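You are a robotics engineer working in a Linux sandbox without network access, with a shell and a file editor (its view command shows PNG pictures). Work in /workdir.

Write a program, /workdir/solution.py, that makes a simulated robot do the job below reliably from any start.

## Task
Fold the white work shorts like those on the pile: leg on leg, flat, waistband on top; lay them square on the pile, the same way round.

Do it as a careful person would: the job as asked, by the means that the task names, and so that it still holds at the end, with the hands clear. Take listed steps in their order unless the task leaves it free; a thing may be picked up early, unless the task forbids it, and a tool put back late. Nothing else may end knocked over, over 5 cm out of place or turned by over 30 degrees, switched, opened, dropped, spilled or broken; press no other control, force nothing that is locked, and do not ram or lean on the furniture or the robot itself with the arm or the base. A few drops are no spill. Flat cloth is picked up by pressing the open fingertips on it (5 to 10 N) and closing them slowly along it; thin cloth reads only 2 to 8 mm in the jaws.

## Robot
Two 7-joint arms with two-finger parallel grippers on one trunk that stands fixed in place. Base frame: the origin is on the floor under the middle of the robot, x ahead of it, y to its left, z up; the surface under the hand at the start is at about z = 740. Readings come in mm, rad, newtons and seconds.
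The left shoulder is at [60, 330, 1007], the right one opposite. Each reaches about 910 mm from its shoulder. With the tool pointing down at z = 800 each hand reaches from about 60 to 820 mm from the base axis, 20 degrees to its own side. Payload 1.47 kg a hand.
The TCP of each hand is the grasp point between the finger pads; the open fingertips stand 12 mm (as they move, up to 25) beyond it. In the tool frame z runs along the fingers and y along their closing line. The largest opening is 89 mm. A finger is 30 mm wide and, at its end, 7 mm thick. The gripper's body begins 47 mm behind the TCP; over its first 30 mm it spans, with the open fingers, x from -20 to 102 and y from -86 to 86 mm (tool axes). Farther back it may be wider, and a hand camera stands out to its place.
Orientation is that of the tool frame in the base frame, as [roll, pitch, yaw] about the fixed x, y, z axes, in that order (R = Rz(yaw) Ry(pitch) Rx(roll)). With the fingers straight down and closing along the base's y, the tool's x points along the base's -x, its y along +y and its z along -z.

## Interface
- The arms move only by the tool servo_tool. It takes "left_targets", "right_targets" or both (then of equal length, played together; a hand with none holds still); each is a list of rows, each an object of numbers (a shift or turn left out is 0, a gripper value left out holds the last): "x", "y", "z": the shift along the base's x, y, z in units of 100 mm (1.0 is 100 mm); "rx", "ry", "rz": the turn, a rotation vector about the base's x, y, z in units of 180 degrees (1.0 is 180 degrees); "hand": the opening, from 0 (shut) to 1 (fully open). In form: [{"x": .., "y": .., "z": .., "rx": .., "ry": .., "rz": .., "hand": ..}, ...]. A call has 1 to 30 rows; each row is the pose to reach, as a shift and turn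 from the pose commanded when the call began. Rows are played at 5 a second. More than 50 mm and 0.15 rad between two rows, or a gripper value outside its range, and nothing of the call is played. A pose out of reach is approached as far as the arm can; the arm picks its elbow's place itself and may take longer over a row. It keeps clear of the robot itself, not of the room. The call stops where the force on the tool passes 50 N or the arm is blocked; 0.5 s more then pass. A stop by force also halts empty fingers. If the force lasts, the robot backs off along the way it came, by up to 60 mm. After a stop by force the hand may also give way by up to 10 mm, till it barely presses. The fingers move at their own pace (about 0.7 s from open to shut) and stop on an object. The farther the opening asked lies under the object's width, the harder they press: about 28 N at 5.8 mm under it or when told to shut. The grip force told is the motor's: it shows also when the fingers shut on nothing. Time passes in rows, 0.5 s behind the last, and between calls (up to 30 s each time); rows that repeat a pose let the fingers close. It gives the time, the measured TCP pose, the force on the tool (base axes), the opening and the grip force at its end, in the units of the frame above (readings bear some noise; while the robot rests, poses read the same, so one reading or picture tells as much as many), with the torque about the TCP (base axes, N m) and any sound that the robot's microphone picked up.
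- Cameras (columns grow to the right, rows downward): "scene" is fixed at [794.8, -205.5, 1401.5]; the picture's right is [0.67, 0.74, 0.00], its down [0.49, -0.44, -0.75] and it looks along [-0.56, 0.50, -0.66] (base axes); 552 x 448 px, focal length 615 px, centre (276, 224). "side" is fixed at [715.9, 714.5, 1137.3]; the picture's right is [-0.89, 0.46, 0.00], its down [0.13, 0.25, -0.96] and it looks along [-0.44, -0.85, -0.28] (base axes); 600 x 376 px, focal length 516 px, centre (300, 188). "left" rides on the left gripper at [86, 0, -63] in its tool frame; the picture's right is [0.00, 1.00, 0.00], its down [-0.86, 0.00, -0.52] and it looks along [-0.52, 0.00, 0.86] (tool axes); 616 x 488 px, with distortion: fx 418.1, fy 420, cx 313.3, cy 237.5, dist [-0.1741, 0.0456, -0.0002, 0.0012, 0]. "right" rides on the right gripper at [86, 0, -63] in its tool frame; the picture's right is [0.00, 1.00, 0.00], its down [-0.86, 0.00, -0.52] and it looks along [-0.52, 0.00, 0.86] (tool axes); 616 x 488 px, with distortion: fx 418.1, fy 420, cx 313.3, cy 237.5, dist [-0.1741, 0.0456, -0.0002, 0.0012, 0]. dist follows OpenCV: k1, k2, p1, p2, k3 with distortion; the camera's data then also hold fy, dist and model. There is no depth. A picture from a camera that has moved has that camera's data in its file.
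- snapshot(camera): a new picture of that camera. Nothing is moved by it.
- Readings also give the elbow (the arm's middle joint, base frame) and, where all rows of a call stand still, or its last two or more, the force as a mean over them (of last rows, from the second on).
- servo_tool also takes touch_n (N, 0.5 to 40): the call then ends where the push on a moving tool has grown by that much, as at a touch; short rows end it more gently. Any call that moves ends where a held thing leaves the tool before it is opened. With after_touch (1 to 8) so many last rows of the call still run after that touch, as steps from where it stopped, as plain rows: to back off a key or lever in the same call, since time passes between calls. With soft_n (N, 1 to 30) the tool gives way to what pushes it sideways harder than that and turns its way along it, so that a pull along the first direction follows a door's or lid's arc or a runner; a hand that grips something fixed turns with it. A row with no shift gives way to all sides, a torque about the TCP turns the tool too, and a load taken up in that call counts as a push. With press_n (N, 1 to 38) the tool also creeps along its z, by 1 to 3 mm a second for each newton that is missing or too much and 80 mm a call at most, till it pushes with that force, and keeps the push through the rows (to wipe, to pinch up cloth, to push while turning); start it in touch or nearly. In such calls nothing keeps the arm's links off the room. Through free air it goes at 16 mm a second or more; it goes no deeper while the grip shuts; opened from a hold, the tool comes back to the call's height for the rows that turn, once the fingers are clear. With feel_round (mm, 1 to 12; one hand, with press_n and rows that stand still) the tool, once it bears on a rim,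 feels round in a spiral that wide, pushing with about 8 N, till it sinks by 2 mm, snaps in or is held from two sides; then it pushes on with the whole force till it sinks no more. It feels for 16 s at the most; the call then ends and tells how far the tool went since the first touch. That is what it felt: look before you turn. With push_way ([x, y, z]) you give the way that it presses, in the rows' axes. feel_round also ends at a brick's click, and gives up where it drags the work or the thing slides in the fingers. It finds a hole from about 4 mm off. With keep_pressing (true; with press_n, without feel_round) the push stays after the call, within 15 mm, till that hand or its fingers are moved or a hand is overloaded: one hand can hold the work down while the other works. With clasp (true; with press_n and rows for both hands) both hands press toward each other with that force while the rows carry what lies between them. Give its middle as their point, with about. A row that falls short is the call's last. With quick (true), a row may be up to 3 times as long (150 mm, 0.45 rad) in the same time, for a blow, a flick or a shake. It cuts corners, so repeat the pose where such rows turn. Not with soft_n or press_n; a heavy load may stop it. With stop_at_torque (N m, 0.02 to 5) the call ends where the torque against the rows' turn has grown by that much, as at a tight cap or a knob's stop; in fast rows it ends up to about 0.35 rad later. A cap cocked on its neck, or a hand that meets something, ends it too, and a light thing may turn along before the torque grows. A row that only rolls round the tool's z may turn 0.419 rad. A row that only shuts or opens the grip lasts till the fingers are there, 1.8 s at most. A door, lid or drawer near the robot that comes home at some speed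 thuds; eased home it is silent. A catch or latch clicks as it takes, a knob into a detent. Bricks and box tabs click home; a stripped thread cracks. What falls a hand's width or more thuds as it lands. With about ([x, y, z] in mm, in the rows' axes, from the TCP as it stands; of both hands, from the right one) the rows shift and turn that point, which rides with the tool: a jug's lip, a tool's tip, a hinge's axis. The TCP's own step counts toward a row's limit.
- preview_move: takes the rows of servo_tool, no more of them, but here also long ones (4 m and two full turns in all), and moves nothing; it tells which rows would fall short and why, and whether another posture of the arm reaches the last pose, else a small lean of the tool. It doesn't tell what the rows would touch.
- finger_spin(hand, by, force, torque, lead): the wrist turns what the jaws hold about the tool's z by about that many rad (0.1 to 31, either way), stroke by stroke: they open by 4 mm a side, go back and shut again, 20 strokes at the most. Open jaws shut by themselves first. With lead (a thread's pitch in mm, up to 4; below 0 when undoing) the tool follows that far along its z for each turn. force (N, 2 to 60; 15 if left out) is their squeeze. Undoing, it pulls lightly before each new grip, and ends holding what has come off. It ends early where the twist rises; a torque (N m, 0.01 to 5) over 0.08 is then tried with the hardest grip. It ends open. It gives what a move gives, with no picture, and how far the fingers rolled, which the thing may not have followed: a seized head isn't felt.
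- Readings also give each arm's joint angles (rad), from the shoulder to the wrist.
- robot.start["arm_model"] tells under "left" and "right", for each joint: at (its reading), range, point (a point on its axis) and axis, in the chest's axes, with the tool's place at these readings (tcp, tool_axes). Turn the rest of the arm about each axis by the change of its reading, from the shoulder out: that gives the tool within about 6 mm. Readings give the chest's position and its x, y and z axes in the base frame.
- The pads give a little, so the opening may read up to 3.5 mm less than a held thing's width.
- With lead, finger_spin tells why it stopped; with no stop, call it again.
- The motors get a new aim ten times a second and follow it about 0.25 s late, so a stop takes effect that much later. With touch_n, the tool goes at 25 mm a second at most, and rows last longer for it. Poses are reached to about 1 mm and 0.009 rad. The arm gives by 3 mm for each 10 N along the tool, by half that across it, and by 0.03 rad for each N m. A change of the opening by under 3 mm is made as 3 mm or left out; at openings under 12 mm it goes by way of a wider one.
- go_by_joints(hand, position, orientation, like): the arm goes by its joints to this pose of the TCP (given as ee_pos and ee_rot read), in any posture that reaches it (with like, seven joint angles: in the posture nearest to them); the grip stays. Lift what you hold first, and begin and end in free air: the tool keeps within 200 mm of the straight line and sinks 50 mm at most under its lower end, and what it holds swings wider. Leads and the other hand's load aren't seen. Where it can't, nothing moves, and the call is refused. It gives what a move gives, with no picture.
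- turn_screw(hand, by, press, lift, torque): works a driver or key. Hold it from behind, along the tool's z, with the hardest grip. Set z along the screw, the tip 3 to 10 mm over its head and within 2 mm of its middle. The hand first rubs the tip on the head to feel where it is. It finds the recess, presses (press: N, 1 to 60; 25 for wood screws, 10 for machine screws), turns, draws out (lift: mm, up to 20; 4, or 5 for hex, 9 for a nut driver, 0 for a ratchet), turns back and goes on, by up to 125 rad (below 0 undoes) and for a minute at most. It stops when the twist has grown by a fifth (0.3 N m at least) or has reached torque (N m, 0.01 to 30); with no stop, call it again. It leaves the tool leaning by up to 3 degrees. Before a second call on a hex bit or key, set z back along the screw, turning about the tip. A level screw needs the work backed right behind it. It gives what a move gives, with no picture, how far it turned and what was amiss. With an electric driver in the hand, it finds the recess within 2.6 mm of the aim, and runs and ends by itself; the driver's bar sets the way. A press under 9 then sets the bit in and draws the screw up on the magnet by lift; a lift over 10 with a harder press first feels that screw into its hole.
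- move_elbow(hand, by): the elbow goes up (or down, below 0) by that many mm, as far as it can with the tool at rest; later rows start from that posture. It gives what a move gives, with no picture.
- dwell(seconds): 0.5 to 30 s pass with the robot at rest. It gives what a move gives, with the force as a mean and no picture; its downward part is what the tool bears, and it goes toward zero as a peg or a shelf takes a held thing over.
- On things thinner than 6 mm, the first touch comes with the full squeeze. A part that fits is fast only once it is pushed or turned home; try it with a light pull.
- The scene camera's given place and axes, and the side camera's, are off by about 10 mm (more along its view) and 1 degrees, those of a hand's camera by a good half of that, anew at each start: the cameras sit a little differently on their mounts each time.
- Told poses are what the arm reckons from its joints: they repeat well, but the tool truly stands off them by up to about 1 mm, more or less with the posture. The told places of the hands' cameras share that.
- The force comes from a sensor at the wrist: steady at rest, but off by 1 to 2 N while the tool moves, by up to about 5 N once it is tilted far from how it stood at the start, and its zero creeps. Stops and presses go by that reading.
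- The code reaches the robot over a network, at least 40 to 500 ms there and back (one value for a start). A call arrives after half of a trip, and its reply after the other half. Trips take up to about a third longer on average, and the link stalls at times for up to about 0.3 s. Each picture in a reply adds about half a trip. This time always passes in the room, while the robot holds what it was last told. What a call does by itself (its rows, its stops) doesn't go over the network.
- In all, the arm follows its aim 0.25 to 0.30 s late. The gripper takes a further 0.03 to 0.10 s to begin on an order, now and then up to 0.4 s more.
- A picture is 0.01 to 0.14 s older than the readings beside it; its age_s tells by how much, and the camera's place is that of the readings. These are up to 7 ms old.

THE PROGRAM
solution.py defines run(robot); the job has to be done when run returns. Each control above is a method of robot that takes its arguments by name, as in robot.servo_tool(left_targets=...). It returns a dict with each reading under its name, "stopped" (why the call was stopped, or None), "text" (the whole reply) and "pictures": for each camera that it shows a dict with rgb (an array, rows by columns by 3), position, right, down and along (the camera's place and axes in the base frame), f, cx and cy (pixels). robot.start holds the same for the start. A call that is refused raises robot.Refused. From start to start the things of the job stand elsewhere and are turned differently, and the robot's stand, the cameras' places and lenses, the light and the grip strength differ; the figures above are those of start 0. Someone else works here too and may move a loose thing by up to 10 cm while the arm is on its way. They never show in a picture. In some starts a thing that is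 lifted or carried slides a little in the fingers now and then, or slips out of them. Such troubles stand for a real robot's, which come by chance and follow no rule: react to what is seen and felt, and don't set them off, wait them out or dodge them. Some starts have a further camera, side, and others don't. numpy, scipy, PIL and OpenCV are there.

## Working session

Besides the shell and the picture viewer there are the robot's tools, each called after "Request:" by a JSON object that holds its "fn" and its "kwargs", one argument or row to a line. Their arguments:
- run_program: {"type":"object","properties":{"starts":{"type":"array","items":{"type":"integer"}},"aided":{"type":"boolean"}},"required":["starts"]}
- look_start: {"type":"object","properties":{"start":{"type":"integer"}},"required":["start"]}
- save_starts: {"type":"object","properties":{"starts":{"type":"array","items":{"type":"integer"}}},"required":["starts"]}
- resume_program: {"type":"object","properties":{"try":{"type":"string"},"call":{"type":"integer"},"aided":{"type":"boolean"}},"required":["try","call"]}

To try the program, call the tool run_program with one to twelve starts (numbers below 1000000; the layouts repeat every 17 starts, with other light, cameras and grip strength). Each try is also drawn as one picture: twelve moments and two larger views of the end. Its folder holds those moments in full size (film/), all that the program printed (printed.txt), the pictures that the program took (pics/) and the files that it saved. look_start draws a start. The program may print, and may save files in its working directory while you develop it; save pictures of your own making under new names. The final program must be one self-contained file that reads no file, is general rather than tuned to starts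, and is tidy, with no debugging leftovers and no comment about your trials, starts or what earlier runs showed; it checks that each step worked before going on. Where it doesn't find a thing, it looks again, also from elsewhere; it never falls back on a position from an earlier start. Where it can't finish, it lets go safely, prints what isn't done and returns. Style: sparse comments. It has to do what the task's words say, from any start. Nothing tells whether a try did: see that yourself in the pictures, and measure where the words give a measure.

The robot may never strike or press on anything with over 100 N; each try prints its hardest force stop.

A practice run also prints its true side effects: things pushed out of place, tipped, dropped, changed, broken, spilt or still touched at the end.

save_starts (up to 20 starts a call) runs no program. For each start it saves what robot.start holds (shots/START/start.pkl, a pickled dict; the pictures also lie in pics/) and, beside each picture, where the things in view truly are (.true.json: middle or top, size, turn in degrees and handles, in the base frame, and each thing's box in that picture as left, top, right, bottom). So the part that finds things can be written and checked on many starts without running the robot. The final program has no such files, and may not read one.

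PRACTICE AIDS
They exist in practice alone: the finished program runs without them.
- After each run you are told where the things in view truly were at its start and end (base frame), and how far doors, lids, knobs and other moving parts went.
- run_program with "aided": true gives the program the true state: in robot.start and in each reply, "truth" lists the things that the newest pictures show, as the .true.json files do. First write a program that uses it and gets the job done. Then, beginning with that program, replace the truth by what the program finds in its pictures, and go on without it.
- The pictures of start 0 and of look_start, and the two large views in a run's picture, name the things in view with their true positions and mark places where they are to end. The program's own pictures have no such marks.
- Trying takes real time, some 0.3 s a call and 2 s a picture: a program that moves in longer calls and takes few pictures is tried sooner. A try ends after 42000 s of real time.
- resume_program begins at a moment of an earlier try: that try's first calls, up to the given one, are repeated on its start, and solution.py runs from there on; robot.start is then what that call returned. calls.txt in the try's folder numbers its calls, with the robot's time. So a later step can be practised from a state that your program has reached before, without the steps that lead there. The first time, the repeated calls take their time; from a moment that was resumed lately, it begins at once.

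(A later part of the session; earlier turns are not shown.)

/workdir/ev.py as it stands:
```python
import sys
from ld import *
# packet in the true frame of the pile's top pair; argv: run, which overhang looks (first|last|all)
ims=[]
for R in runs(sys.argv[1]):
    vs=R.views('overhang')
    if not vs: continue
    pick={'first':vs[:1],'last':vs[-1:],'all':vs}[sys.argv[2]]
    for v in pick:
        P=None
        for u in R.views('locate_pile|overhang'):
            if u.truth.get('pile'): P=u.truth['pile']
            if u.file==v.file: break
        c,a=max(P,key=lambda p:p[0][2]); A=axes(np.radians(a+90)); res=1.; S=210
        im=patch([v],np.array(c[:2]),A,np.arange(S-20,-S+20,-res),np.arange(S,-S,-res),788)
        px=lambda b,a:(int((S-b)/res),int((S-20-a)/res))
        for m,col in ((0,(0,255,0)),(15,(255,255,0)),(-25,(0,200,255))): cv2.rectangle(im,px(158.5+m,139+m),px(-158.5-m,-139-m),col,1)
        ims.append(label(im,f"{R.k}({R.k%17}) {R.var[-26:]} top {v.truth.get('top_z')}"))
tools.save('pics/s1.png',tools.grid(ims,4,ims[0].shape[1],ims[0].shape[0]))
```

```bash
cd /workdir && sed -n 520,890p main.py; cat devtail.py | head -60
```

```text
    def find_first_corner(self):
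        for _ in range(3):
            view = self.arms.look('left', self.shorts, 520)
            outline = self.outline([view], self.shorts)
            moved, self.shorts = norm(outline.mean(0) - self.shorts), outline.mean(0)
            if moved < 60:
                break
        tips = []
        for _, tip, _, _ in waist_corners(view, outline):
            if all(norm(tip - t) > 10 for t in tips) and tip[0] > self.edge + 25 and norm(tip - SHOULDER['left']) < 850:
                tips.append(tip)
        seen = [c for tip in tips[:3] for c in self.inspect(tip)]
        best = max(seen, key=lambda c: c[0], default=[0])
        again = self.inspect(best[1]) if best[0] > .22 else []
        return again[0][1:] if again and again[0][0] > .12 else None

    def find_laid_corner(self):
        near, self.laid = self.laid, None
        outline = self.outline([self.arms.look('left', near - (60, 60), 450)], near - (60, 60))
        return extreme(outline, near, (1, 1), 80), np.array([0., -1]), np.array([-1., 0])

    def take_first_corner(self, tip, band, seam):
        """Returns the yaw at which the held waistband runs off to the right."""
        facing, inward = bearing('left', tip), unit(band + seam)
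        for spot, ridge in ((tip + 9 * band + 9 * seam, band), (tip + 9 * inward, unit(band - seam))):
            turn = wrap(-np.pi / 2 - ang(ridge))
            off = wrap(np.pi / 2 - turn - facing)
            yaw = facing + (off if abs(off) < 2.1 else wrap(off, np.pi))
            if span('left', jaws('left', spot, left_of(ridge), yaw)) < 640:
                break
        self.take('left', spot, left_of(ridge), left_of(ridge) * np.sign(left_of(ridge) @ seam), yaw)
        return wrap(self.arms.at('left')[3] + turn)

    def place_to_hang(self):
        return np.array([max(300, self.edge + 20), max(self.room + 130, self.place_to_spread()[1] - 220, -230)])

    def trail(self, path, way, yaw):
        """Hangs the shorts from the left hand and trails them over the table, by (ahead, aside, z, lean)."""
        arms, start, self.lifted = self.arms, self.place_to_hang(), True
        if arms.tip('left')[2] < 840:
            arms.carry({'left': hold('left', arms.tip('left')[:2], 870, arms.at('left')[3])})
        arms.carry(*[{'left': hold('left', start + (a, b) @ way, z, yaw, -lean * way[0], 622)}
                     for a, b, z, lean in [(0, 0, 1395, 0)] + path])

    def throw_down(self):
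        arms, start = self.arms, self.place_to_hang()
        way = axes(np.arcsin(np.clip((self.pile_outline()[:, 1].min() - 60 - start[1]) / 620, .5, .88)))
        self.trail([(300, 0, 1080, 0), (620, 0, 780, 0)], way, .3)
        self.shorts, self.held_at = start + 330 * way[0], arms.tip('left')[:2]
        arms.release({'left': way[0]})

    def shake_out(self):
        """Trails the shorts by the far end of what shows of the waistband, else by their most outlying tip."""
        view = self.arms.look('left', self.shorts, 520)
        outline = self.outline([view], self.shorts)
        chords = np.roll(outline, -70, 0) - outline
        stitched = [view.stitching(p, unit(c), left_of(unit(c)), 70, .1) for p, c in zip(outline[::10], chords[::10])]
        band = np.repeat(minimum_filter1d(stitched, 4, mode='wrap'), 10)[:len(outline)]
        band = np.roll(band > max(.024, .7 * band.max()), 35)
        score = norm(outline - (outline.mean(0) if self.held_at is None else self.held_at))
        score += 500 * maximum_filter1d(band * 1., 130, mode='wrap')
        i = np.argmax(score * (outline[:, 0] > self.edge + 35) * (norm(outline - SHOULDER['left']) < 820))
        inward = left_of(unit(outline[(i + 25) % len(outline)] - outline[i - 25]))
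        along = inward if norm(outline[i] - SHOULDER['left']) < 680 else left_of(vec(bearing('left', outline[i])))
        self.take('left', outline[i] + 5 * inward, along, inward)
        self.throw_down()

    def loosen(self):
        """Trails the shorts by their top layer, so that whatever is doubled falls open."""
        spot, surface = self.pile[:2] + (10, 0) @ axes(self.pile[2]), PILE_TOP
        if self.locate_shorts():
            outline = self.outline([self.arms.look('left', self.shorts, 600)], self.shorts)
            spots = (outline[::20] + np.multiply.outer((.2, .4, .6, 1), outline.mean(0) - outline[::20])).reshape(-1, 2)
            depth = np.array([cv2.pointPolygonTest(outline.astype(np.float32), tuple(s), True) for s in spots])
            spot, surface = spots[np.argmax(np.minimum(depth, 55) + norm(spots - outline.mean(0)) / 20)], TABLE
        across = left_of(vec(bearing('left', spot)))
        for opening in (.3, .45, .6):
            if self.arms.pinch({'left': jaws('left', spot, across)}, opening, surface):
                self.doubled = False
                return self.throw_down()
            self.arms.release({'left': (0, 0)})
        raise Trouble('the fingers got no cloth')

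    def take_second_corner(self, yaw):
        """Trails the shorts so that the far end of the waistband lies free, and takes it."""
        arms, way = self.arms, axes(np.pi / 2 - .5)
        for turn in (-.93, -.45, -1.3, -.7) if yaw > 0 else (-.5, -.85, -.15, -.65):
            self.trail([(300, 0, 1130, 0), (370, -125, 1090, 0), (500, -85, 950, .25), (600, 0, 860, .5)], way, yaw + turn)
            near, grip = self.place_to_hang() + (350, -150) @ way, arms.tip('left')[:2]
            view = arms.look('right', near, 450, alone=False)
            for score, tip, band, seam in waist_corners(view, self.outline([view], near), sure=True):
                if score > .03 and 240 < norm(grip - tip) < 390 and band @ unit(grip - tip) > .5 and seam @ left_of(band) > 0:
                    turn = wrap(np.pi / 2 - ang(band))
                    self.take('right', tip + 14 * band + 8 * seam, left_of(band), seam, -np.pi / 2 - turn)
                    return arms.at('right')[3] + turn
            arms.travel({'right': parked('right')})
        raise Trouble('the second corner of the waistband was not found')

    def lay_flat(self, yaws):
        """Hangs the shorts from both waist corners, stretches the waistband and lays them down."""
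        arms, (x, y) = self.arms, self.place_to_spread()

        def both(x, z, half, lean=0):
            return {h: hold(h, np.array([x, y + SIDE[h] * half]), z, yaws[h], (lean, 0), 622) for h in HANDS}

        tips = {h: arms.tip(h)[:2] for h in HANDS}
        middle = (tips['left'] + tips['right']) / 2
        half, near = min(150, norm(tips['left'] - middle)), max(250, x - 520)
        arms.carry({h: hold(h, t + 15 * unit(middle - t), 880, arms.at(h)[3]) for h, t in tips.items()},
                   both(near, 1245, half, .2))
        arms.move(both(near, 1245, 195, .2), step=5, touch_n=5)
        half = (arms.tip('left') - arms.tip('right'))[1] / 2 - 3
        arms.carry(both(near + 45, 1200, half, .1), both(x - 230, 980, half), both(x - 15, 765, half))
        arms.release({h: (1, .3 * SIDE[h]) for h in HANDS})
        return {h: np.array([x, y + SIDE[h] * (half + 10)]) for h in HANDS}

    def overview(self, middle):
        h = 'left' if middle[1] > -60 else 'right'
        return [self.arms.look(h, middle + (x, 0), 560, 0) for x in (110, -130)]

    def measure_flat(self, corners):
        """Corners and axes of the spread shorts, and how much each leg lacks of its width."""
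        middle = (corners['left'] + corners['right']) / 2 - (240, 0)
        outline = self.outline(self.overview(middle), middle + (100, 0))
        waist = {h: extreme(outline, corners[h], (1, SIDE[h])) for h in HANDS}
        frame = axes(ang(waist['left'] - waist['right']) - np.pi / 2)
        flat = SimpleNamespace(waist=waist, frame=frame, top=(waist['left'] + waist['right']) / 2, hem={}, lack={})
        up, across = ((outline - flat.top) @ frame.T).T
        if norm(waist['left'] - waist['right']) < 300 or not 430 < -up.min() < 540:
            raise Trouble('the shorts did not open')
        for h in HANDS:
            out = across * SIDE[h]
            cuts = [np.sort(np.r_[0, out[(np.abs(up - u) < .7) & (out > -8)]]) for u in (-220, -320, -380, -435)]
            widths = [c[-1] - max(c[c < c[-1] - 50], default=0) for c in cuts]
            flat.lack[h] = max(np.subtract((250, 262, 257, 250), widths))
            flat.hem[h] = outline[np.argmax(out - up)]
        return flat

    def smooth_leg(self, h, flat):
        """Pulls a leg out straight by the corner of its hem."""
        arms, far, out = self.arms, flat.frame[0], SIDE[h] * flat.frame[1]
        self.take(h, flat.hem[h] - 4 * out + 17 * far, out, -out)
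        start, to, yaw = arms.tip(h)[:2], flat.top - 441 * far + 290 * out, arms.at(h)[3]
        arms.carry(*[{h: hold(h, start + (to - start) * t, z, yaw)} for t, z in ((.25, 772), (.75, 772), (1, 762))], step=30)
        arms.release({h: out})
        return self.measure_flat(flat.waist)

    def spread(self):
        if self.doubled:
            self.loosen()
        again = self.laid is not None
        corner = self.find_laid_corner() if again else self.find_first_corner()
        if not corner:
            self.shake_out()
            raise Trouble('no corner of the waistband was found')
        yaws = {'left': self.take_first_corner(*corner)}
        yaws['right'] = self.take_second_corner(yaws['left'])
        corners = self.lay_flat(yaws)
        self.laid, self.held_at = None if again else corners['left'], corners['right']
        self.shorts = (corners['left'] + corners['right']) / 2 - (200, 0)
        flat = self.measure_flat(corners)
        for h in HANDS:
            swung = h == 'right' and (flat.top - flat.hem[h]) @ flat.frame[1] < 275
            if (flat.lack[h] > 22 or swung) and max(flat.lack.values()) < 160:
                flat = self.smooth_leg(h, flat)
        if max(flat.lack.values()) > 25:
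            raise Trouble('the shorts did not lie flat')
        self.laid = None
        return flat

    def flip(self, h, to, rise, turn=0):
        """Carries the pinched corner over in an arc."""
        start, yaw = self.arms.tip(h)[:2], self.arms.at(h)[3]
        self.arms.carry(*[{h: hold(h, start + (to - start) * (1 - np.cos(t)) / 2 - (18 * np.sin(t), 0),
                                   765 + rise * np.sin(t), yaw + turn * t / np.pi)}
                          for t in np.linspace(0, np.pi, 7)[1:]])

    def fold_leg_on_leg(self, flat):
        arms, (far, left), waist, middle, hem = self.arms, flat.frame, flat.waist, flat.top, flat.hem['right']
        h = min(HANDS, key=lambda k: max(norm(c - SHOULDER[k]) for c in waist.values()))
        self.take(h, waist['left'] - 2 * left - 14 * far, left, -left)
        self.flip(h, waist['right'] + 32 * left + 9 * far, 130)
        arms.release({h: -left})
        self.doubled = True
        outline = self.outline(self.overview(middle - 240 * far), middle - 200 * far - 80 * left)
        corner = extreme(outline, middle - 280 * far + 230 * left, left, 130)
        self.take(h, corner - 8 * left, left, -left)
        self.flip(h, hem + 18 * far + 9 * left, 165, -np.pi / 4)
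        arms.release({h: -.4 * (far + left)})
        return middle - 235 * far - 140 * left

    def measure_half(self, middle):
        """Ends of the line along which the halved shorts are to be folded across."""
        outline = self.outline(self.overview(middle), middle)
        top, corner = (outline[np.argmax(outline @ way)] for way in ((1, 1.2), (1, -.35)))
        xs = top[0] - np.arange(40, 240, 20)
        slope = np.polyfit(xs, [outline[np.abs(outline[:, 0] - x) < 2, 1].max(initial=-999) for x in xs], 1)
        frame = axes(np.arctan(slope[0]))
        local = (outline - top) @ frame.T
        if not (430 < -local[:, 0].min() < 520 and 275 < np.ptp(local[:, 1]) < 360 and local[:, 1].max() < 35):
            raise Trouble('the legs do not lie on each other')
        seam = outline[local[:, 1] < -200]
        outer = seam[np.argmin(np.abs(norm(seam - corner) - np.hypot(FOLD_LENGTH + 8, 85)))]
        inner = top + (-FOLD_LENGTH, local[np.abs(local[:, 0] + 235) < 15, 1].max()) @ frame
        return inner, outer

    def aside(self, pile, gap):
        """How far to the right of its way to this pile the right hand has to stay for its reach."""
        far, left = axes(pile[2])

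        def reaches(s, z, aside):
            xy = pile[:2] + (LAY_END[0] + s) * far + (LAY_END[1] - gap - aside) * left
            return span('right', hold('right', xy, PILE_TOP + z, np.pi / 2, limit=645)) < 646

        needs = [next((o for o in range(0, 200, 10) if reaches(s, z, o)), 200) for s, z in LAY]
        return np.maximum.accumulate(needs[::-1])[::-1]

    def shove(self, goal):
        """Slides the pile to this place by pushing its side with both open fingertips."""
        arms, way = self.arms, axes(goal[2]) @ (goal - self.pile)[:2]
        side, half, slant = (1, 158, 0) if way[1] < 0 else (-1, 147, -.1)
        contact, out = side * np.array([half * way[0] / way[1], half + 15]), side * axes(goal[2] + slant)[1]
        first, last = (p[:2] + contact @ axes(p[2]) for p in (self.pile, goal))
        start = jaws('left', first + 35 * out, left_of(out), ang(out))
        if side < 0:
            start[4:] = -.25 * out

        def at(xy, z):
            return {'left': np.r_[xy - 12 * start[4:], z, start[3:]]}

        arms.travel({'right': parked('right'), 'left': hold('left', start[:2], TABLE + 140, start[3], start[4:])})
        arms.move(at(first + 35 * out, TABLE + 80), at(first + 35 * out, TABLE + 35), step=30)
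        arms.move(at(first + 35 * out, TABLE), step=5, touch_n=4)
        z = arms.at('left')[2] + 4
        pushed = z < TABLE + 38 and arms.move(at(first + 30 * out, z), at(first, z), at(last, z), step=14)
        here = arms.tip('left')[:2]
        arms.move(at(here + 25 * out, z + 15), at(here + 30 * out, z + 130))
        if not pushed:
            raise Trouble('the pile could not be slid')
        self.pile = goal

    def bring_pile_near(self, gap, clear):
        """Both hands have to reach the pile; where they do not, it is slid nearer for the time being."""
        if (self.aside(self.pile, gap) <= (130, 110, 40, 10, 0, 0)).all():
            return
        places = [self.pile + np.r_[d * vec(self.pile[2] - np.pi / 2 - a), 0] for d in range(40, 400, 20) for a in (0, .15, .3)]
        places = [p for p in places if ((p[:2] + FOLDED @ axes(p[2])).min(0) > (self.edge + 10, clear)).all()]
        if places:
            self.home = self.pile if self.home is None else self.home
            self.shove(min(places, key=lambda p: self.aside(p + (5, 10, 0), gap).sum()))
            self.locate_pile()

    def put_pile_back(self):
        for _ in range(2):
            if self.home is None:
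                return
            self.shove(self.home)
            place, fit = find_pile(self.arms.look('left', self.home[:2], 520, self.home[2]), self.edge)
            if fit > .7 and abs((place - self.home)[:2] @ axes(place[2])[1]) > 25:
                self.pile = place
            else:
                self.home = None
        if self.home is not None:
            raise Trouble('the pile is not back in its place')

    def lay_on_pile(self, inner, outer):
        """Lifts the halved shorts along the cross fold and trails them onto the pile, waistband first."""
        arms, across, (far, left) = self.arms, unit(inner - outer), axes(self.pile[2] - .012)
        offsets = self.aside(self.pile, norm(inner - outer) - 38)
        if offsets[0] > 160 or offsets[-1] > 10:
            raise Trouble('the pile is out of reach')
        spots = {'left': inner - 19 * across, 'right': outer + 22 * across}
        for opening in (.75, .9):
            if arms.pinch({h: jaws(h, xy, left_of(across), 1) for h, xy in spots.items()}, opening):
                break
            arms.release({h: (0, 0) for h in HANDS}, opening)
        else:
            raise Trouble('the fingers got no cloth')
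        tips = {h: arms.tip(h)[:2] for h in HANDS}
        gap = norm(tips['left'] - tips['right']) + 3
        yaws = {h: arms.at(h)[3] - ang(across) for h in HANDS}

        def both(xy, z, across):
            return {h: hold(h, xy - across * gap * (h == 'right'), z, yaws[h] + ang(across), limit=645) for h in HANDS}

        ways = [both(self.pile[:2] + (LAY_END + (s, -o)) @ (far, left), PILE_TOP + z, left) for (s, z), o in zip(LAY, offsets)]
        arms.carry(both(tips['left'], 850, across), both(tips['left'] - 40 * left_of(across), 1085, across))
        arms.carry(ways[0])
        arms.carry(*ways[1:])
        arms.release({h: -.5 * far for h in HANDS}, .4)
        arms.travel({'right': hold('right', np.array([420., 50]), 1000, .8)})

    def pat_down(self):
        """Flattens the cross fold and the corner of the waistband, where they were pinched."""
        arms, frame = self.arms, axes(self.pile[2])
        for spot in ((-108, -95), (-108, 10), (-108, 118), (105, -5)):
            p = jaws('left', self.pile[:2] + spot @ frame, frame[1])
            above = {'left': hold('left', p[:2], PILE_TOP + 90, p[3], p[4:])}
            arms.travel(above, .4)
            arms.move({'left': np.r_[p[:2], PILE_TOP + 75, p[3:]]})
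            arms.move({'left': np.r_[p[:2], PILE_TOP + 24, p[3:]]}, step=5, touch_n=10)
            arms.move(above, step=30)

    def overhang(self):
        """How far the shorts stand out over the pile's far, left, near and right edges."""
        view = self.arms.look('left', self.pile[:2], 560, self.pile[2])
        local = (self.outline([view], self.pile[:2], z=PILE_TOP + 18, with_pile=True) - self.pile[:2]) @ axes(self.pile[2]).T
        return np.r_[local.max(0) - FOLDED.max(0), FOLDED.min(0) - local.min(0)]

    def let_go(self):
        """Lays down whatever is held and parks the hands."""
        arms = self.arms

        def clear(hands):
            low = [h for h in hands if arms.tip(h)[2] < 850]
            if low:
                arms.release({h: (0, 0) for h in low})
            if hands:
                arms.travel({h: parked(h) for h in hands[::-1]})

        holding = [h for h in HANDS if arms.holds(h)]
        clear([h for h in HANDS if h not in holding])
        if holding == ['left']:
            tried(self.throw_down)
        tips = {h: arms.tip(h) for h in holding if arms.holds(h)}
        if tips and max(t[2] for t in tips.values()) > 840:
            shift = self.place_to_spread() - np.mean([t[:2] for t in tips.values()], 0)
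            arms.move(*[{h: hold(h, t[:2] + shift - (back, 0), z, arms.at(h)[3]) for h, t in tips.items()}
                        for back, z in ((380, 1150), (60, 790))])
            self.shorts = self.place_to_spread() - (220, 0)
        if tips:
            arms.release({h: (0, 0) for h in tips})
        clear(holding)

    def fold(self):
        inner, outer = self.measure_half(self.fold_leg_on_leg(self.spread()))
        self.locate_pile()
        self.bring_pile_near(norm(inner - outer) - 38, inner[1] + 70)
        self.lay_on_pile(inner, outer)
        self.pat_down()
        if self.overhang().max() > 26:
            raise Trouble('the shorts do not lie square on the pile')


def tried(*steps):
    """Runs the steps in turn; returns what went wrong, if anything."""
    try:
        for step in steps:
            step()
    except Trouble as trouble:
        return str(trouble)


def run(robot):
    job = Job(robot)
    trouble = tried(job.survey) and tried(job.survey)
    for _ in range(0 if trouble else ATTEMPTS):
        trouble = tried(job.fold)
        untidy = tried(job.let_go, job.put_pile_back)
        if untidy or not trouble or job.arms.state['time'] > PATIENCE:
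            trouble = ', and '.join(filter(None, (trouble, untidy)))
            break
    tried(job.let_go)
    if trouble:
        print(f'Not done: {trouble}.')


# ---- development only ----
import builtins, time, zlib, functools, traceback
_LOG = open('log.txt', 'w'); _T0 = time.time(); _STACK = []
def _log(*a): builtins.print(*a, file=_LOG, flush=True)
def _fmt(v):
    if isinstance(v, SimpleNamespace): v = vars(v)
    if isinstance(v, dict): return '{' + ', '.join(f'{k}: {_fmt(x)}' for k, x in v.items()) + '}'
    if isinstance(v, (list, tuple)): return '[' + ', '.join(_fmt(x) for x in v[:6]) + ']'
    if isinstance(v, np.ndarray): return str(np.round(v, 2).tolist()) if v.size < 12 else f'<{v.shape}>'
    if isinstance(v, (float, np.floating)): return str(round(float(v), 2))
    return str(v) if isinstance(v, (int, str, bool, np.integer, type(None))) else '.'
def _trace(fn, scope=True):
    @functools.wraps(fn)
    def g(*a, **k):
        if scope: _STACK.append(fn.__name__)
        try:
            r = fn(*a, **k); _log('=', fn.__name__, _fmt(r)); return r
        except Trouble as e:
            _log('= TROUBLE', fn.__name__, e); raise
        finally:
            if scope: _STACK.pop()
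    return g
for _n, _f in list(vars(Job).items()):
    if callable(_f) and _n not in ('__init__', 'outline', 'outlines', 'pile_outline', 'place_to_spread', 'place_to_hang', 'overview', 'aside'): setattr(Job, _n, _trace(_f))
for _n in ('table_edge', 'mount_error', 'find_pile', 'waist_corners'): globals()[_n] = _trace(globals()[_n], False)
class _Robot:
    def __init__(s, r): s.r = r; s.start = r.start; s.Refused = r.Refused; s.n = 0; s.arms = Arms(r)
    def __getattr__(s, name):
        def call(**k):
            if time.time() - _T0 > LIMIT: raise TimeoutError
            s.n += 1; r = getattr(s.r, name)(**k); tag = _STACK[-1] if _STACK else ''
            if name == 'snapshot':
                t = next((t for t in r.get('truth', []) if t['name'] == 'white work shorts'), None)
                p = [(t['centre'], t['yaw']) for t in r.get('truth', []) if t['name'].startswith('folded')]
                _log(f"snap {tag} ('{k['camera']}',)", {**({a: t[a] for a in ('own_corners', 'neck', 'lies_open', 'top_z', 'corners')} if t else {}), 'pile': p})
                return r
            s.arms.state = r
            _log(s.n, '/'.join(_STACK[-2:]), name[:5], 't', r['time'], 'real', round(time.time() - _T0), *[
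                f"| {h[0]} {np.round(s.arms.at(h)[:3]).astype(int).tolist()} {np.round(s.arms.at(h)[3:], 2).tolist()} F{round(float(norm(np.array(r[h + '_wrist_force']))), 1)} w{r[h + '_width']} e{np.round(r[h + '_elbow']).astype(int).tolist()} q{np.round(r[h + '_joint angles'], 1).tolist()}"
                for h in HANDS if h + '_targets' in k or k.get('hand') == h])
            for l in r['text'].split('\n'):
                if l and not l.startswith(('left_', 'right_', 'time', 'chest', 'left joints', 'right joints', 'stops so', 'hardest press')) and 'as much as was asked' not in l: _log('   !', l)
            if tag in SPY and name == 'servo_tool' and len(k.get('left_targets', k.get('right_targets'))) > 3 and not k.get('quick'):
                cam = 'side' if 'side' in s.start['pictures'] else 'scene'
                q = s.r.snapshot(camera=cam); t = next((t for t in q.get('truth', []) if t['name'] == 'white work shorts'), {})
                _log(f"snap spy_{tag} ('{cam}',)", {a: t.get(a) for a in ('own_corners', 'neck')})
            return r
        return call
SPY = (); LIMIT = 9800
_run = run
def run(robot):
    rng = np.random.default_rng(zlib.crc32(robot.start['pictures']['left']['rgb'].tobytes()))
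    for name, values in VARIANTS.items():
        globals()[name] = values[rng.integers(len(values))]; _log('variant', name, globals()[name])
    _log('left', robot.start['left_ee_pos'])
    try: _run(_Robot(robot))
    except TimeoutError: _log('= TIMEOUT'); builtins.print('dev time limit')
_PILE = {0:(506,550),1:(517,533),2:(509,604),3:(575,303),4:(447,506),5:(464,398),6:(435,399),7:(596,423),8:(508,662),9:(468,496),10:(517,493),11:(636,322),12:(482,509),13:(614,336),14:(580,460),15:(493,601),16:(535,704)}
```

Request:
{"fn": "run_program", "kwargs": {
  "starts": [62,79,54,71,41,42,36,44,49,35,55,47],
  "aided": true
}}

```text
start 62: the program ran to its end; ended at 370 s after 205 calls; force stops 0; side effects: none; picture: runs/012_start62/film.png
truly, at the start (base frame, mm): white work shorts middle [568.0, -192.0, 773.0], its own corners (two of the hem, then the upper outer ends) [[520.0, -183.0, 741.0], [528.0, -300.0, 741.0], [637.0, -312.0, 745.0], [660.0, -163.0, 743.0]], the middle of its top edge [591.0, -268.0, 741.0], 19% lying open
truly, at the end (base frame, mm): white work shorts middle [628.0, 343.0, 784.0], its own corners (two of the hem, then the upper outer ends) [[667.0, 198.0, 785.0], [707.0, 192.0, 785.0], [766.0, 296.0, 778.0], [752.0, 256.0, 788.0]], the middle of its top edge [788.0, 440.0, 797.0], 31% lying open

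start 79: the program ran to its end; ended at 276 s after 151 calls; force stops 0; side effects: none; picture: runs/012_start79/film.png
truly, at the start (base frame, mm): white work shorts middle [568.0, -192.0, 773.0], its own corners (two of the hem, then the upper outer ends) [[520.0, -183.0, 741.0], [528.0, -300.0, 741.0], [637.0, -312.0, 745.0], [660.0, -163.0, 743.0]], the middle of its top edge [591.0, -268.0, 741.0], 19% lying open; press roller middle [470.0, -720.0, 772.0], turned -90.0 degrees; guide rod middle [530.0, -720.0, 772.0], turned -90.0 degrees; ribbed paste roller middle [400.0, -720.0, 772.0], turned -90.0 degrees; roller rest middle [495.0, -720.0, 758.0], turned -90.0 degrees; roll spindle middle [590.0, -727.0, 772.0], turned -90.0 degrees
truly, at the end (base frame, mm): white work shorts middle [630.0, 344.0, 781.0], its own corners (two of the hem, then the upper outer ends) [[674.0, 188.0, 774.0], [685.0, 175.0, 792.0], [768.0, 289.0, 778.0], [740.0, 254.0, 791.0]], the middle of its top edge [784.0, 430.0, 798.0], 30% lying open

start 54: the program ran to its end; ended at 284 s after 166 calls; force stops 0; side effects: none; picture: runs/012_start54/film.png
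truly, at the start (base frame, mm): white work shorts middle [542.0, -174.0, 773.0], its own corners (two of the hem, then the upper outer ends) [[498.0, -155.0, 741.0], [480.0, -271.0, 741.0], [585.0, -306.0, 745.0], [639.0, -165.0, 743.0]], the middle of its top edge [549.0, -253.0, 741.0], 19% lying open; folded white work shorts middle [575.0, 303.0, 764.0], turned -99.0 degrees
truly, at the end (base frame, mm): white work shorts middle [568.0, 324.0, 782.0], its own corners (two of the hem, then the upper outer ends) [[606.0, 174.0, 774.0], [642.0, 162.0, 790.0], [704.0, 264.0, 783.0], [680.0, 242.0, 789.0]], the middle of its top edge [721.0, 418.0, 797.0], 30% lying open; ribbed paste roller middle [350.0, -670.0, 772.0], turned -90.0 degrees; press roller middle [420.0, -670.0, 772.0], turned -90.0 degrees; folded white work shorts middle [575.0, 303.0, 764.0], turned -99.0 degrees

start 71: the program ran to its end; ended at 316 s after 151 calls; force stops 0; side effects: none; picture: runs/012_start71/film.png
truly, at the start (base frame, mm): white work shorts middle [542.0, -174.0, 773.0], its own corners (two of the hem, then the upper outer ends) [[498.0, -155.0, 741.0], [480.0, -271.0, 741.0], [585.0, -306.0, 745.0], [639.0, -165.0, 743.0]], the middle of its top edge [549.0, -253.0, 741.0], 19% lying open; folded white work shorts middle [575.0, 303.0, 764.0], turned -99.0 degrees; folded white work shorts middle [571.0, 311.0, 748.0], turned -102.0 degrees
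truly, at the end (base frame, mm): white work shorts middle [570.0, 328.0, 782.0], its own corners (two of the hem, then the upper outer ends) [[627.0, 167.0, 774.0], [636.0, 172.0, 791.0], [712.0, 275.0, 778.0], [681.0, 243.0, 785.0]], the middle of its top edge [721.0, 419.0, 797.0], 30% lying open; ribbed paste roller middle [350.0, -670.0, 772.0], turned -90.0 degrees; press roller middle [420.0, -670.0, 772.0], turned -90.0 degrees; folded white work shorts middle [575.0, 303.0, 764.0], turned -99.0 degrees

start 41: the program ran to its end; ended at 349 s after 161 calls; force stops 0; side effects: none; picture: runs/012_start41/film.png
truly, at the start (base frame, mm): white work shorts middle [511.0, 100.0, 773.0], its own corners (two of the hem, then the upper outer ends) [[470.0, 127.0, 741.0], [432.0, 16.0, 741.0], [528.0, -38.0, 745.0], [607.0, 91.0, 743.0]], the middle of its top edge [502.0, 21.0, 741.0], 19% lying open; folded white work shorts middle [596.0, 423.0, 764.0], turned -75.0 degrees; folded white work shorts middle [587.0, 430.0, 748.0], turned -77.0 degrees
truly, at the end (base frame, mm): white work shorts middle [575.0, 431.0, 782.0], its own corners (two of the hem, then the upper outer ends) [[688.0, 308.0, 774.0], [704.0, 299.0, 783.0], [727.0, 437.0, 785.0], [715.0, 417.0, 787.0]], the middle of its top edge [667.0, 595.0, 796.0], 31% lying open; ribbed paste roller middle [350.0, -470.0, 772.0], turned -90.0 degrees; press roller middle [420.0, -470.0, 772.0], turned -90.0 degrees; guide rod middle [480.0, -470.0, 772.0], turned -90.0 degrees; roller rest middle [445.0, -470.0, 758.0], turned -90.0 degrees; roll spindle middle [540.0, -477.0, 772.0], turned -90.0 degrees; folded white work shorts middle [593.0, 419.0, 764.0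], turned -73.0 degrees

start 42: the program ran to its end; ended at 316 s after 170 calls; force stops 0; side effects: none; picture: runs/012_start42/film.png
truly, at the start (base frame, mm): white work shorts middle [477.0, 183.0, 773.0], its own corners (two of the hem, then the upper outer ends) [[437.0, 211.0, 741.0], [396.0, 101.0, 741.0], [490.0, 44.0, 745.0], [573.0, 171.0, 743.0]], the middle of its top edge [466.0, 104.0, 741.0], 19% lying open; folded white work shorts middle [508.0, 662.0, 764.0], turned -70.0 degrees; folded white work shorts middle [496.0, 672.0, 748.0], turned -73.0 degrees; guide rod middle [430.0, -320.0, 772.0], turned -90.0 degrees
truly, at the end (base frame, mm): white work shorts middle [487.0, 677.0, 783.0], its own corners (two of the hem, then the upper outer ends) [[595.0, 550.0, 774.0], [636.0, 579.0, 769.0], [631.0, 699.0, 780.0], [629.0, 680.0, 789.0]], the middle of its top edge [567.0, 853.0, 787.0], 31% lying open; press roller middle [370.0, -320.0, 772.0], turned -90.0 degrees; guide rod middle [430.0, -320.0, 772.0], turned -90.0 degrees; roll spindle middle [490.0, -327.0, 772.0], turned -90.0 degrees; ribbed paste roller middle [300.0, -320.0, 772.0], turned -90.0 degrees; paster frame middle [425.0, -570.0, 791.0], turned -90.0 degrees; roller rest middle [395.0, -320.0, 758.0], turned -90.0 degrees
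truly, parts that move: left window turns from 0 (shut) to 40 (open) degrees: 0 at the start, 0 to 0 on the way, 0 at the end

start 36: the program ran to its end; ended at 777 s after 383 calls; force stops 0; side effects: none; picture: runs/012_start36/film.png
truly, at the start (base frame, mm): white work shorts middle [531.0, 196.0, 773.0], its own corners (two of the hem, then the upper outer ends) [[482.0, 198.0, 741.0], [507.0, 83.0, 741.0], [617.0, 87.0, 745.0], [618.0, 238.0, 743.0]], the middle of its top edge [564.0, 123.0, 741.0], 19% lying open
truly, at the end (base frame, mm): white work shorts middle [483.0, 157.0, 762.0], its own corners (two of the hem, then the upper outer ends) [[487.0, 41.0, 741.0], [386.0, 118.0, 742.0], [567.0, 184.0, 762.0], [593.0, 267.0, 767.0]], the middle of its top edge [515.0, 111.0, 749.0], 33% lying open; ribbed paste roller middle [350.0, -420.0, 772.0], turned -90.0 degrees; press roller middle [420.0, -420.0, 772.0], turned -90.0 degrees; guide rod middle [480.0, -420.0, 772.0], turned -90.0 degrees; roller rest middle [445.0, -420.0, 758.0], turned -90.0 degrees; roll spindle middle [540.0, -427.0, 772.0], turned -90.0 degrees
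Not done: the second corner of the waistband was not found.

start 44: the program ran to its end; ended at 764 s after 363 calls; force stops 0; side effects: none; picture: runs/012_start44/film.png
truly, at the start (base frame, mm): white work shorts middle [539.0, 162.0, 773.0], its own corners (two of the hem, then the upper outer ends) [[491.0, 152.0, 741.0], [544.0, 47.0, 741.0], [650.0, 79.0, 745.0], [613.0, 225.0, 743.0]], the middle of its top edge [590.0, 101.0, 741.0], 19% lying open; folded white work shorts middle [518.0, 493.0, 764.0], turned -111.0 degrees; folded white work shorts middle [523.0, 507.0, 748.0], turned -114.0 degrees; guide rod middle [480.0, -420.0, 772.0], turned -90.0 degrees; press roller middle [420.0, -420.0, 772.0], turned -90.0 degrees
truly, at the end (base frame, mm): white work shorts middle [433.0, 61.0, 753.0], its own corners (two of the hem, then the upper outer ends) [[386.0, -142.0, 741.0], [750.0, 273.0, 758.0], [519.0, 79.0, 741.0], [246.0, 37.0, 716.0]], the middle of its top edge [390.0, -14.0, 743.0], 45% lying open; ribbed paste roller middle [350.0, -420.0, 772.0], turned -90.0 degrees; press roller middle [420.0, -420.0, 772.0], turned -90.0 degrees; guide rod middle [480.0, -420.0, 772.0], turned -90.0 degrees; roller rest middle [445.0, -420.0, 758.0], turned -90.0 degrees; roll spindle middle [540.0, -427.0, 772.0], turned -90.0 degrees; folded white work shorts middle [518.0, 493.0, 764.0], turned -111.0 degrees; folded white work shorts middle [523.0, 507.0, 748.0], turned -114.0 degrees
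Not done: no corner of the waistband was found.

start 49: the program ran to its end; ended at 263 s after 153 calls; force stops 0; side effects: none; picture: runs/012_start49/film.png
truly, at the start (base frame, mm): white work shorts middle [540.0, 253.0, 773.0], its own corners (two of the hem, then the upper outer ends) [[492.0, 245.0, 741.0], [541.0, 138.0, 741.0], [648.0, 166.0, 745.0], [616.0, 313.0, 743.0]], the middle of its top edge [589.0, 190.0, 741.0], 19% lying open; folded white work shorts middle [493.0, 601.0, 764.0], turned -90.0 degrees; folded white work shorts middle [485.0, 600.0, 748.0], turned -93.0 degrees; guide rod middle [480.0, -320.0, 772.0], turned -90.0 degrees; press roller middle [420.0, -320.0, 772.0], turned -90.0 degrees
truly, at the end (base frame, mm): white work shorts middle [483.0, 622.0, 783.0], its own corners (two of the hem, then the upper outer ends) [[523.0, 484.0, 773.0], [559.0, 461.0, 771.0], [630.0, 581.0, 779.0], [617.0, 581.0, 790.0]], the middle of its top edge [630.0, 742.0, 775.0], 30% lying open; ribbed paste roller middle [350.0, -320.0, 772.0], turned -90.0 degrees; press roller middle [420.0, -320.0, 772.0], turned -90.0 degrees; guide rod middle [480.0, -320.0, 772.0], turned -90.0 degrees; paster frame middle [475.0, -570.0, 791.0], turned -90.0 degrees; roll spindle middle [540.0, -327.0, 772.0], turned -90.0 degrees; roller rest middle [445.0, -320.0, 758.0], turned -90.0 degrees

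start 35: the program ran to its end; ended at 338 s after 176 calls; force stops 0; side effects: none; picture: runs/012_start35/film.png
truly, at the start (base frame, mm): white work shorts middle [505.0, 107.0, 773.0], its own corners (two of the hem, then the upper outer ends) [[456.0, 110.0, 741.0], [478.0, -6.0, 741.0], [588.0, -5.0, 745.0], [593.0, 146.0, 743.0]], the middle of its top edge [537.0, 34.0, 741.0], 19% lying open; folded white work shorts middle [517.0, 533.0, 764.0], turned -74.0 degrees; guide rod middle [430.0, -470.0, 772.0], turned -90.0 degrees; press roller middle [370.0, -470.0, 772.0], turned -90.0 degrees; folded white work shorts middle [508.0, 541.0, 748.0], turned -77.0 degrees
truly, at the end (base frame, mm): white work shorts middle [495.0, 542.0, 782.0], its own corners (two of the hem, then the upper outer ends) [[601.0, 424.0, 783.0], [625.0, 408.0, 776.0], [642.0, 567.0, 776.0], [634.0, 539.0, 788.0]], the middle of its top edge [586.0, 712.0, 796.0], 31% lying open; press roller middle [370.0, -470.0, 772.0], turned -90.0 degrees; guide rod middle [430.0, -470.0, 772.0], turned -90.0 degrees; ribbed paste roller middle [300.0, -470.0, 772.0], turned -90.0 degrees; roller rest middle [395.0, -470.0, 758.0], turned -90.0 degrees; roll spindle middle [490.0, -477.0, 772.0], turned -90.0 degrees; folded white work shorts middle [513.0, 531.0, 764.0], turned -73.0 degrees; folded white work shorts middle [502.0, 532.0, 748.0], turned -75.0 degrees

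start 55: the program ran to its end; ended at 280 s after 126 calls; force stops 0; side effects: none; picture: runs/012_start55/film.png
truly, at the start (base frame, mm): white work shorts middle [495.0, 57.0, 773.0], its own corners (two of the hem, then the upper outer ends) [[448.0, 64.0, 741.0], [458.0, -53.0, 741.0], [568.0, -62.0, 745.0], [587.0, 88.0, 743.0]], the middle of its top edge [520.0, -19.0, 741.0], 19% lying open
truly, at the end (base frame, mm): white work shorts middle [405.0, -33.0, 756.0], its own corners (two of the hem, then the upper outer ends) [[536.0, 316.0, 742.0], [452.0, -231.0, 744.0], [216.0, -196.0, 763.0], [435.0, -87.0, 761.0]], the middle of its top edge [364.0, -196.0, 756.0], 39% lying open; press roller middle [370.0, -520.0, 772.0], turned -90.0 degrees; guide rod middle [430.0, -520.0, 772.0], turned -90.0 degrees; ribbed paste roller middle [300.0, -520.0, 772.0], turned -90.0 degrees; roller rest middle [395.0, -520.0, 758.0], turned -90.0 degrees; folded white work shorts middle [447.0, 506.0, 764.0], turned -74.0 degrees; roll spindle middle [490.0, -527.0, 772.0], turned -90.0 degrees; folded white work shorts middle [438.0, 513.0, 748.0], turned -76.0 degrees
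Not done: the cloth slipped out of the fingers, and an arm did not get through.

start 47: the program ran to its end; ended at 752 s after 406 calls; force stops 0; side effects: none; picture: runs/012_start47/film.png
truly, at the start (base frame, mm): white work shorts middle [589.0, -6.0, 773.0], its own corners (two of the hem, then the upper outer ends) [[540.0, -3.0, 741.0], [562.0, -119.0, 741.0], [672.0, -117.0, 745.0], [677.0, 34.0, 743.0]], the middle of its top edge [621.0, -79.0, 741.0], 19% lying open; folded white work shorts middle [614.0, 336.0, 764.0], turned -95.0 degrees; folded white work shorts middle [606.0, 342.0, 748.0], turned -98.0 degrees
truly, at the end (base frame, mm): white work shorts middle [554.0, -49.0, 751.0], its own corners (two of the hem, then the upper outer ends) [[304.0, -116.0, 656.0], [889.0, 101.0, 762.0], [672.0, -138.0, 742.0], [419.0, -166.0, 759.0]], the middle of its top edge [559.0, -172.0, 744.0], 46% lying open; ribbed paste roller middle [450.0, -570.0, 772.0], turned -90.0 degrees; press roller middle [520.0, -570.0, 772.0], turned -90.0 degrees; roller rest middle [545.0, -570.0, 758.0], turned -90.0 degrees; guide rod middle [580.0, -570.0, 772.0], turned -90.0 degrees
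Not done: no corner of the waistband was found.
```

```bash
cd /workdir && ls runs | grep 012 && cat sq.py && python3 sq.py 012 36 2>&1 | cut -c1-260 | head -120
```

```text
012_start35
012_start36
012_start41
012_start42
012_start44
012_start47
012_start49
012_start54
012_start55
012_start62
012_start71
012_start79
"""sequence of events of runs, with which true corner was meant; argv: run [starts]"""
import sys,re,ast,glob,numpy as np,stage
for r in stage.runs_of(sys.argv[1]):
    k=int(r.split('start')[-1])
    if len(sys.argv)>2 and str(k) not in sys.argv[2:]: continue
    out=[];C=None;last={};t=0
    def near(p):
        d=np.linalg.norm(np.array(C)[:,:2]-p[:2],axis=1); i=d.argmin(); return f"{'hhWW'[i]}{i}:{d[i]:.0f}"
    for l in open(r+'/log.txt'):
        m=re.search(r"'own_corners': (\[\[.*?\]\])",l)
        if m: C=ast.literal_eval(m[1])
        m=re.match(r'\d+ \S+ \S+ t (\S+)',l)
        if m:
            t=float(m[1])
            for h,p in re.findall(r'\| (\w) (\[.*?\])',l): last[h]=np.array(ast.literal_eval(p))
        if l.startswith('= find_first_corner'): out.append('F:'+('none' if 'None' in l else near(np.array(ast.literal_eval(l[20:])[0]))))
        elif l.startswith('= take_first_corner'): out.append('T1:'+near(last['l'])+l.split()[-1].join('()'))
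        elif l.startswith('snap take_second'): out.append('.')
        elif l.startswith('= take_second_corner'): out.append('T2:'+near(last['r']))
        elif l.startswith('= measure_flat'): out.append('flat'+'/'.join(f'{float(x):.0f}' for x in re.findall(r'lack: \{left: (\S+), right: (\S+?)\}',l)[0]))
        elif l.startswith('= TROUBLE') and (not out or l.split(None,3)[3].strip() not in out[-1]): out.append(f'[{t:.0f}s '+l[10:].strip()+']')
        elif re.match(r'= (loosen|shake_out|smooth_leg|measure_half|lay_on_pile|shove|INJECTED|TIMEOUT|retake|unfold)',l): out.append(l.split()[1])
        elif l.startswith('= overhang'): out.append('over'+str(np.round(ast.literal_eval(l[11:])).astype(int).tolist()))
        elif l.startswith('   !') and 'hardest' not in l and 'touch' not in l: out.append('{'+l[5:75].strip()+'}')
    print(k,f'({k%17})',' '.join(out))
36 (2) F:W3:10 T1:W3:5(1.57) . . {left hand out of reach, approached as far as the arm can: row 1} . {left hand out of reach, approached as far as the arm can: row 1} . {right hand out of reach, approached as far as the arm can: row 1 (row} [156s take the clot
```

```bash
cd /workdir && python3 ev.py 012 last 2>&1 | cut -c1-220 | head -40; python3 el2.py 012 2>&1 | cut -c1-200 | head -30
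```

```text
[(('bring_pile_near/shove', 'l'), 2)]
```

```bash
cd /workdir && python3 sq.py 012 2>&1 | sed 's/{[^}]*}/{!}/g' | fold -w 230 | head -70
```

```text
35 (1) F:W3:14 T1:W3:5(1.57) . T2:W2:11 flat-4/38 flat-5/21 smooth_leg measure_half shove lay_on_pile over[4, 3, 4, 7] shove
36 (2) F:W3:10 T1:W3:5(1.57) . . {!} . {!} . {!} [156s take the cloth is out of reach] F:none shake_out [228s spread no corner of the waistband was found] F:none shake_out [274s spread no corner of the waistband was found] F:none 
shake_out [325s spread no corner of the waistband was found] F:none shake_out [366s spread no corner of the waistband was found] F:none shake_out [404s spread no corner of the waistband was found] F:none shake_out [448s spread no 
corner of the waistband was found] F:none shake_out [498s spread no corner of the waistband was found] F:none shake_out [541s spread no corner of the waistband was found] F:W3:154 T1:W3:142(-1.57) . T2:W2:96 flat95/130 [653s measu
re_flat a corner of the shorts is not where it was laid] T1:W3:110(1.58) . . {!} . . [756s take_second_corner the second corner of the waistband was not found]
41 (7) F:W3:12 T1:W3:5(1.57) . T2:W2:11 flat6/-3 measure_half shove lay_on_pile over[5, 1, 2, 3] shove
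42 (8) F:W3:13 T1:W3:5(1.57) . T2:W2:5 flat18/10 flat17/-5 smooth_leg measure_half shove lay_on_pile over[6, 9, 5, -3] shove
44 (10) F:W3:14 T1:W3:5(1.57) . T2:W2:4 flat1/-2 INJECTED [118s spread injected] T1:W3:12(1.58) . . {!} . {!} . [220s take_second_corner the second corner of the waistband was not found] {!} F:none shake_out [277s spread no corner
 of the waistband was found] F:W3:139 T1:W3:127(1.57) . . {!} . {!} . [401s take_second_corner the second corner of the waistband was not found] {!} F:none shake_out [469s spread no corner of the waistband was found] F:none shake_
out [513s spread no corner of the waistband was found] F:none shake_out [558s spread no corner of the waistband was found] F:none shake_out [608s spread no corner of the waistband was found] F:none shake_out [651s spread no corner
 of the waistband was found] F:none shake_out [706s spread no corner of the waistband was found] F:none shake_out [758s spread no corner of the waistband was found]
47 (13) F:W3:12 T1:W3:3(1.57) . T2:W2:2 flat2/-3 measure_half INJECTED [154s fold injected] loosen F:none shake_out [235s spread no corner of the waistband was found] F:none shake_out [276s spread no corner of the waistband was fo
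und] F:none shake_out [322s spread no corner of the waistband was found] F:none shake_out [365s spread no corner of the waistband was found] F:none shake_out [403s spread no corner of the waistband was found] F:none shake_out [446
s spread no corner of the waistband was found] F:none shake_out [490s spread no corner of the waistband was found] F:W2:0 T1:W2:15(-1.57) . . {!} . . [599s take_second_corner the second corner of the waistband was not found] F:non
e shake_out [661s spread no corner of the waistband was found] F:none shake_out [703s spread no corner of the waistband was found] F:none shake_out [747s spread no corner of the waistband was found]
49 (15) F:W3:16 T1:W3:6(1.58) . T2:W2:4 flat5/-4 measure_half shove lay_on_pile over[5, 1, 0, 5] shove
54 (3) F:W3:13 T1:W3:13(-1.57) . T2:W2:10 {!} flat130/10 flat-4/8 smooth_leg flat-3/0 smooth_leg measure_half lay_on_pile over[1, 0, 2, -3]
55 (4) F:W3:13 T1:W3:6(1.57) . T2:W2:9 INJECTED [119s lay_flat the cloth slipped out of the fingers] F:none shake_out [201s spread no corner of the waistband was found] F:h0:14 T1:h0:4(1.57) . [274s trail the cloth slipped out of 
the fingers] {!} [275s let_go an arm did not get through]
62 (11) F:W3:13 T1:W3:13(-1.57) . T2:W2:13 flat-3/34 flat-9/48 smooth_leg [128s spread the shorts did not lie flat] T1:W3:4(-1.57) . . T2:W2:13 {!} {!} flat4/14 flat6/2 smooth_leg measure_half lay_on_pile over[2, 1, 7, -3]
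71 (3) F:W3:13 T1:W3:16(-1.57) . . . T2:W2:12 {!} {!} flat-1/9 measure_half lay_on_pile over[5, 2, 4, -3]
79 (11) F:W3:13 T1:W3:13(-1.57) . . . T2:W2:12 {!} {!} flat-1/6 measure_half lay_on_pile over[1, 1, 3, -4]
```

```bash
cd /workdir && python3 ev.py 012 last && cat ev.py | head -50
```

```text
import sys
from ld import *
# packet in the true frame of the pile's top pair; argv: run, which overhang looks (first|last|all)
ims=[]
for R in runs(sys.argv[1]):
    vs=R.views('overhang')
    if not vs: continue
    pick={'first':vs[:1],'last':vs[-1:],'all':vs}[sys.argv[2]]
    for v in pick:
        P=None
        for u in R.views('locate_pile|overhang'):
            if u.truth.get('pile'): P=u.truth['pile']
            if u.file==v.file: break
        c,a=max(P,key=lambda p:p[0][2]); A=axes(np.radians(a+90)); res=1.; S=210
        im=patch([v],np.array(c[:2]),A,np.arange(S-20,-S+20,-res),np.arange(S,-S,-res),788)
        px=lambda b,a:(int((S-b)/res),int((S-20-a)/res))
        for m,col in ((0,(0,255,0)),(15,(255,255,0)),(-25,(0,200,255))): cv2.rectangle(im,px(158.5+m,139+m),px(-158.5-m,-139-m),col,1)
        ims.append(label(im,f"{R.k}({R.k%17}) {R.var[-26:]} top {v.truth.get('top_z')}"))
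tools.save('pics/s1.png',tools.grid(ims,4,ims[0].shape[1],ims[0].shape[0]))
```

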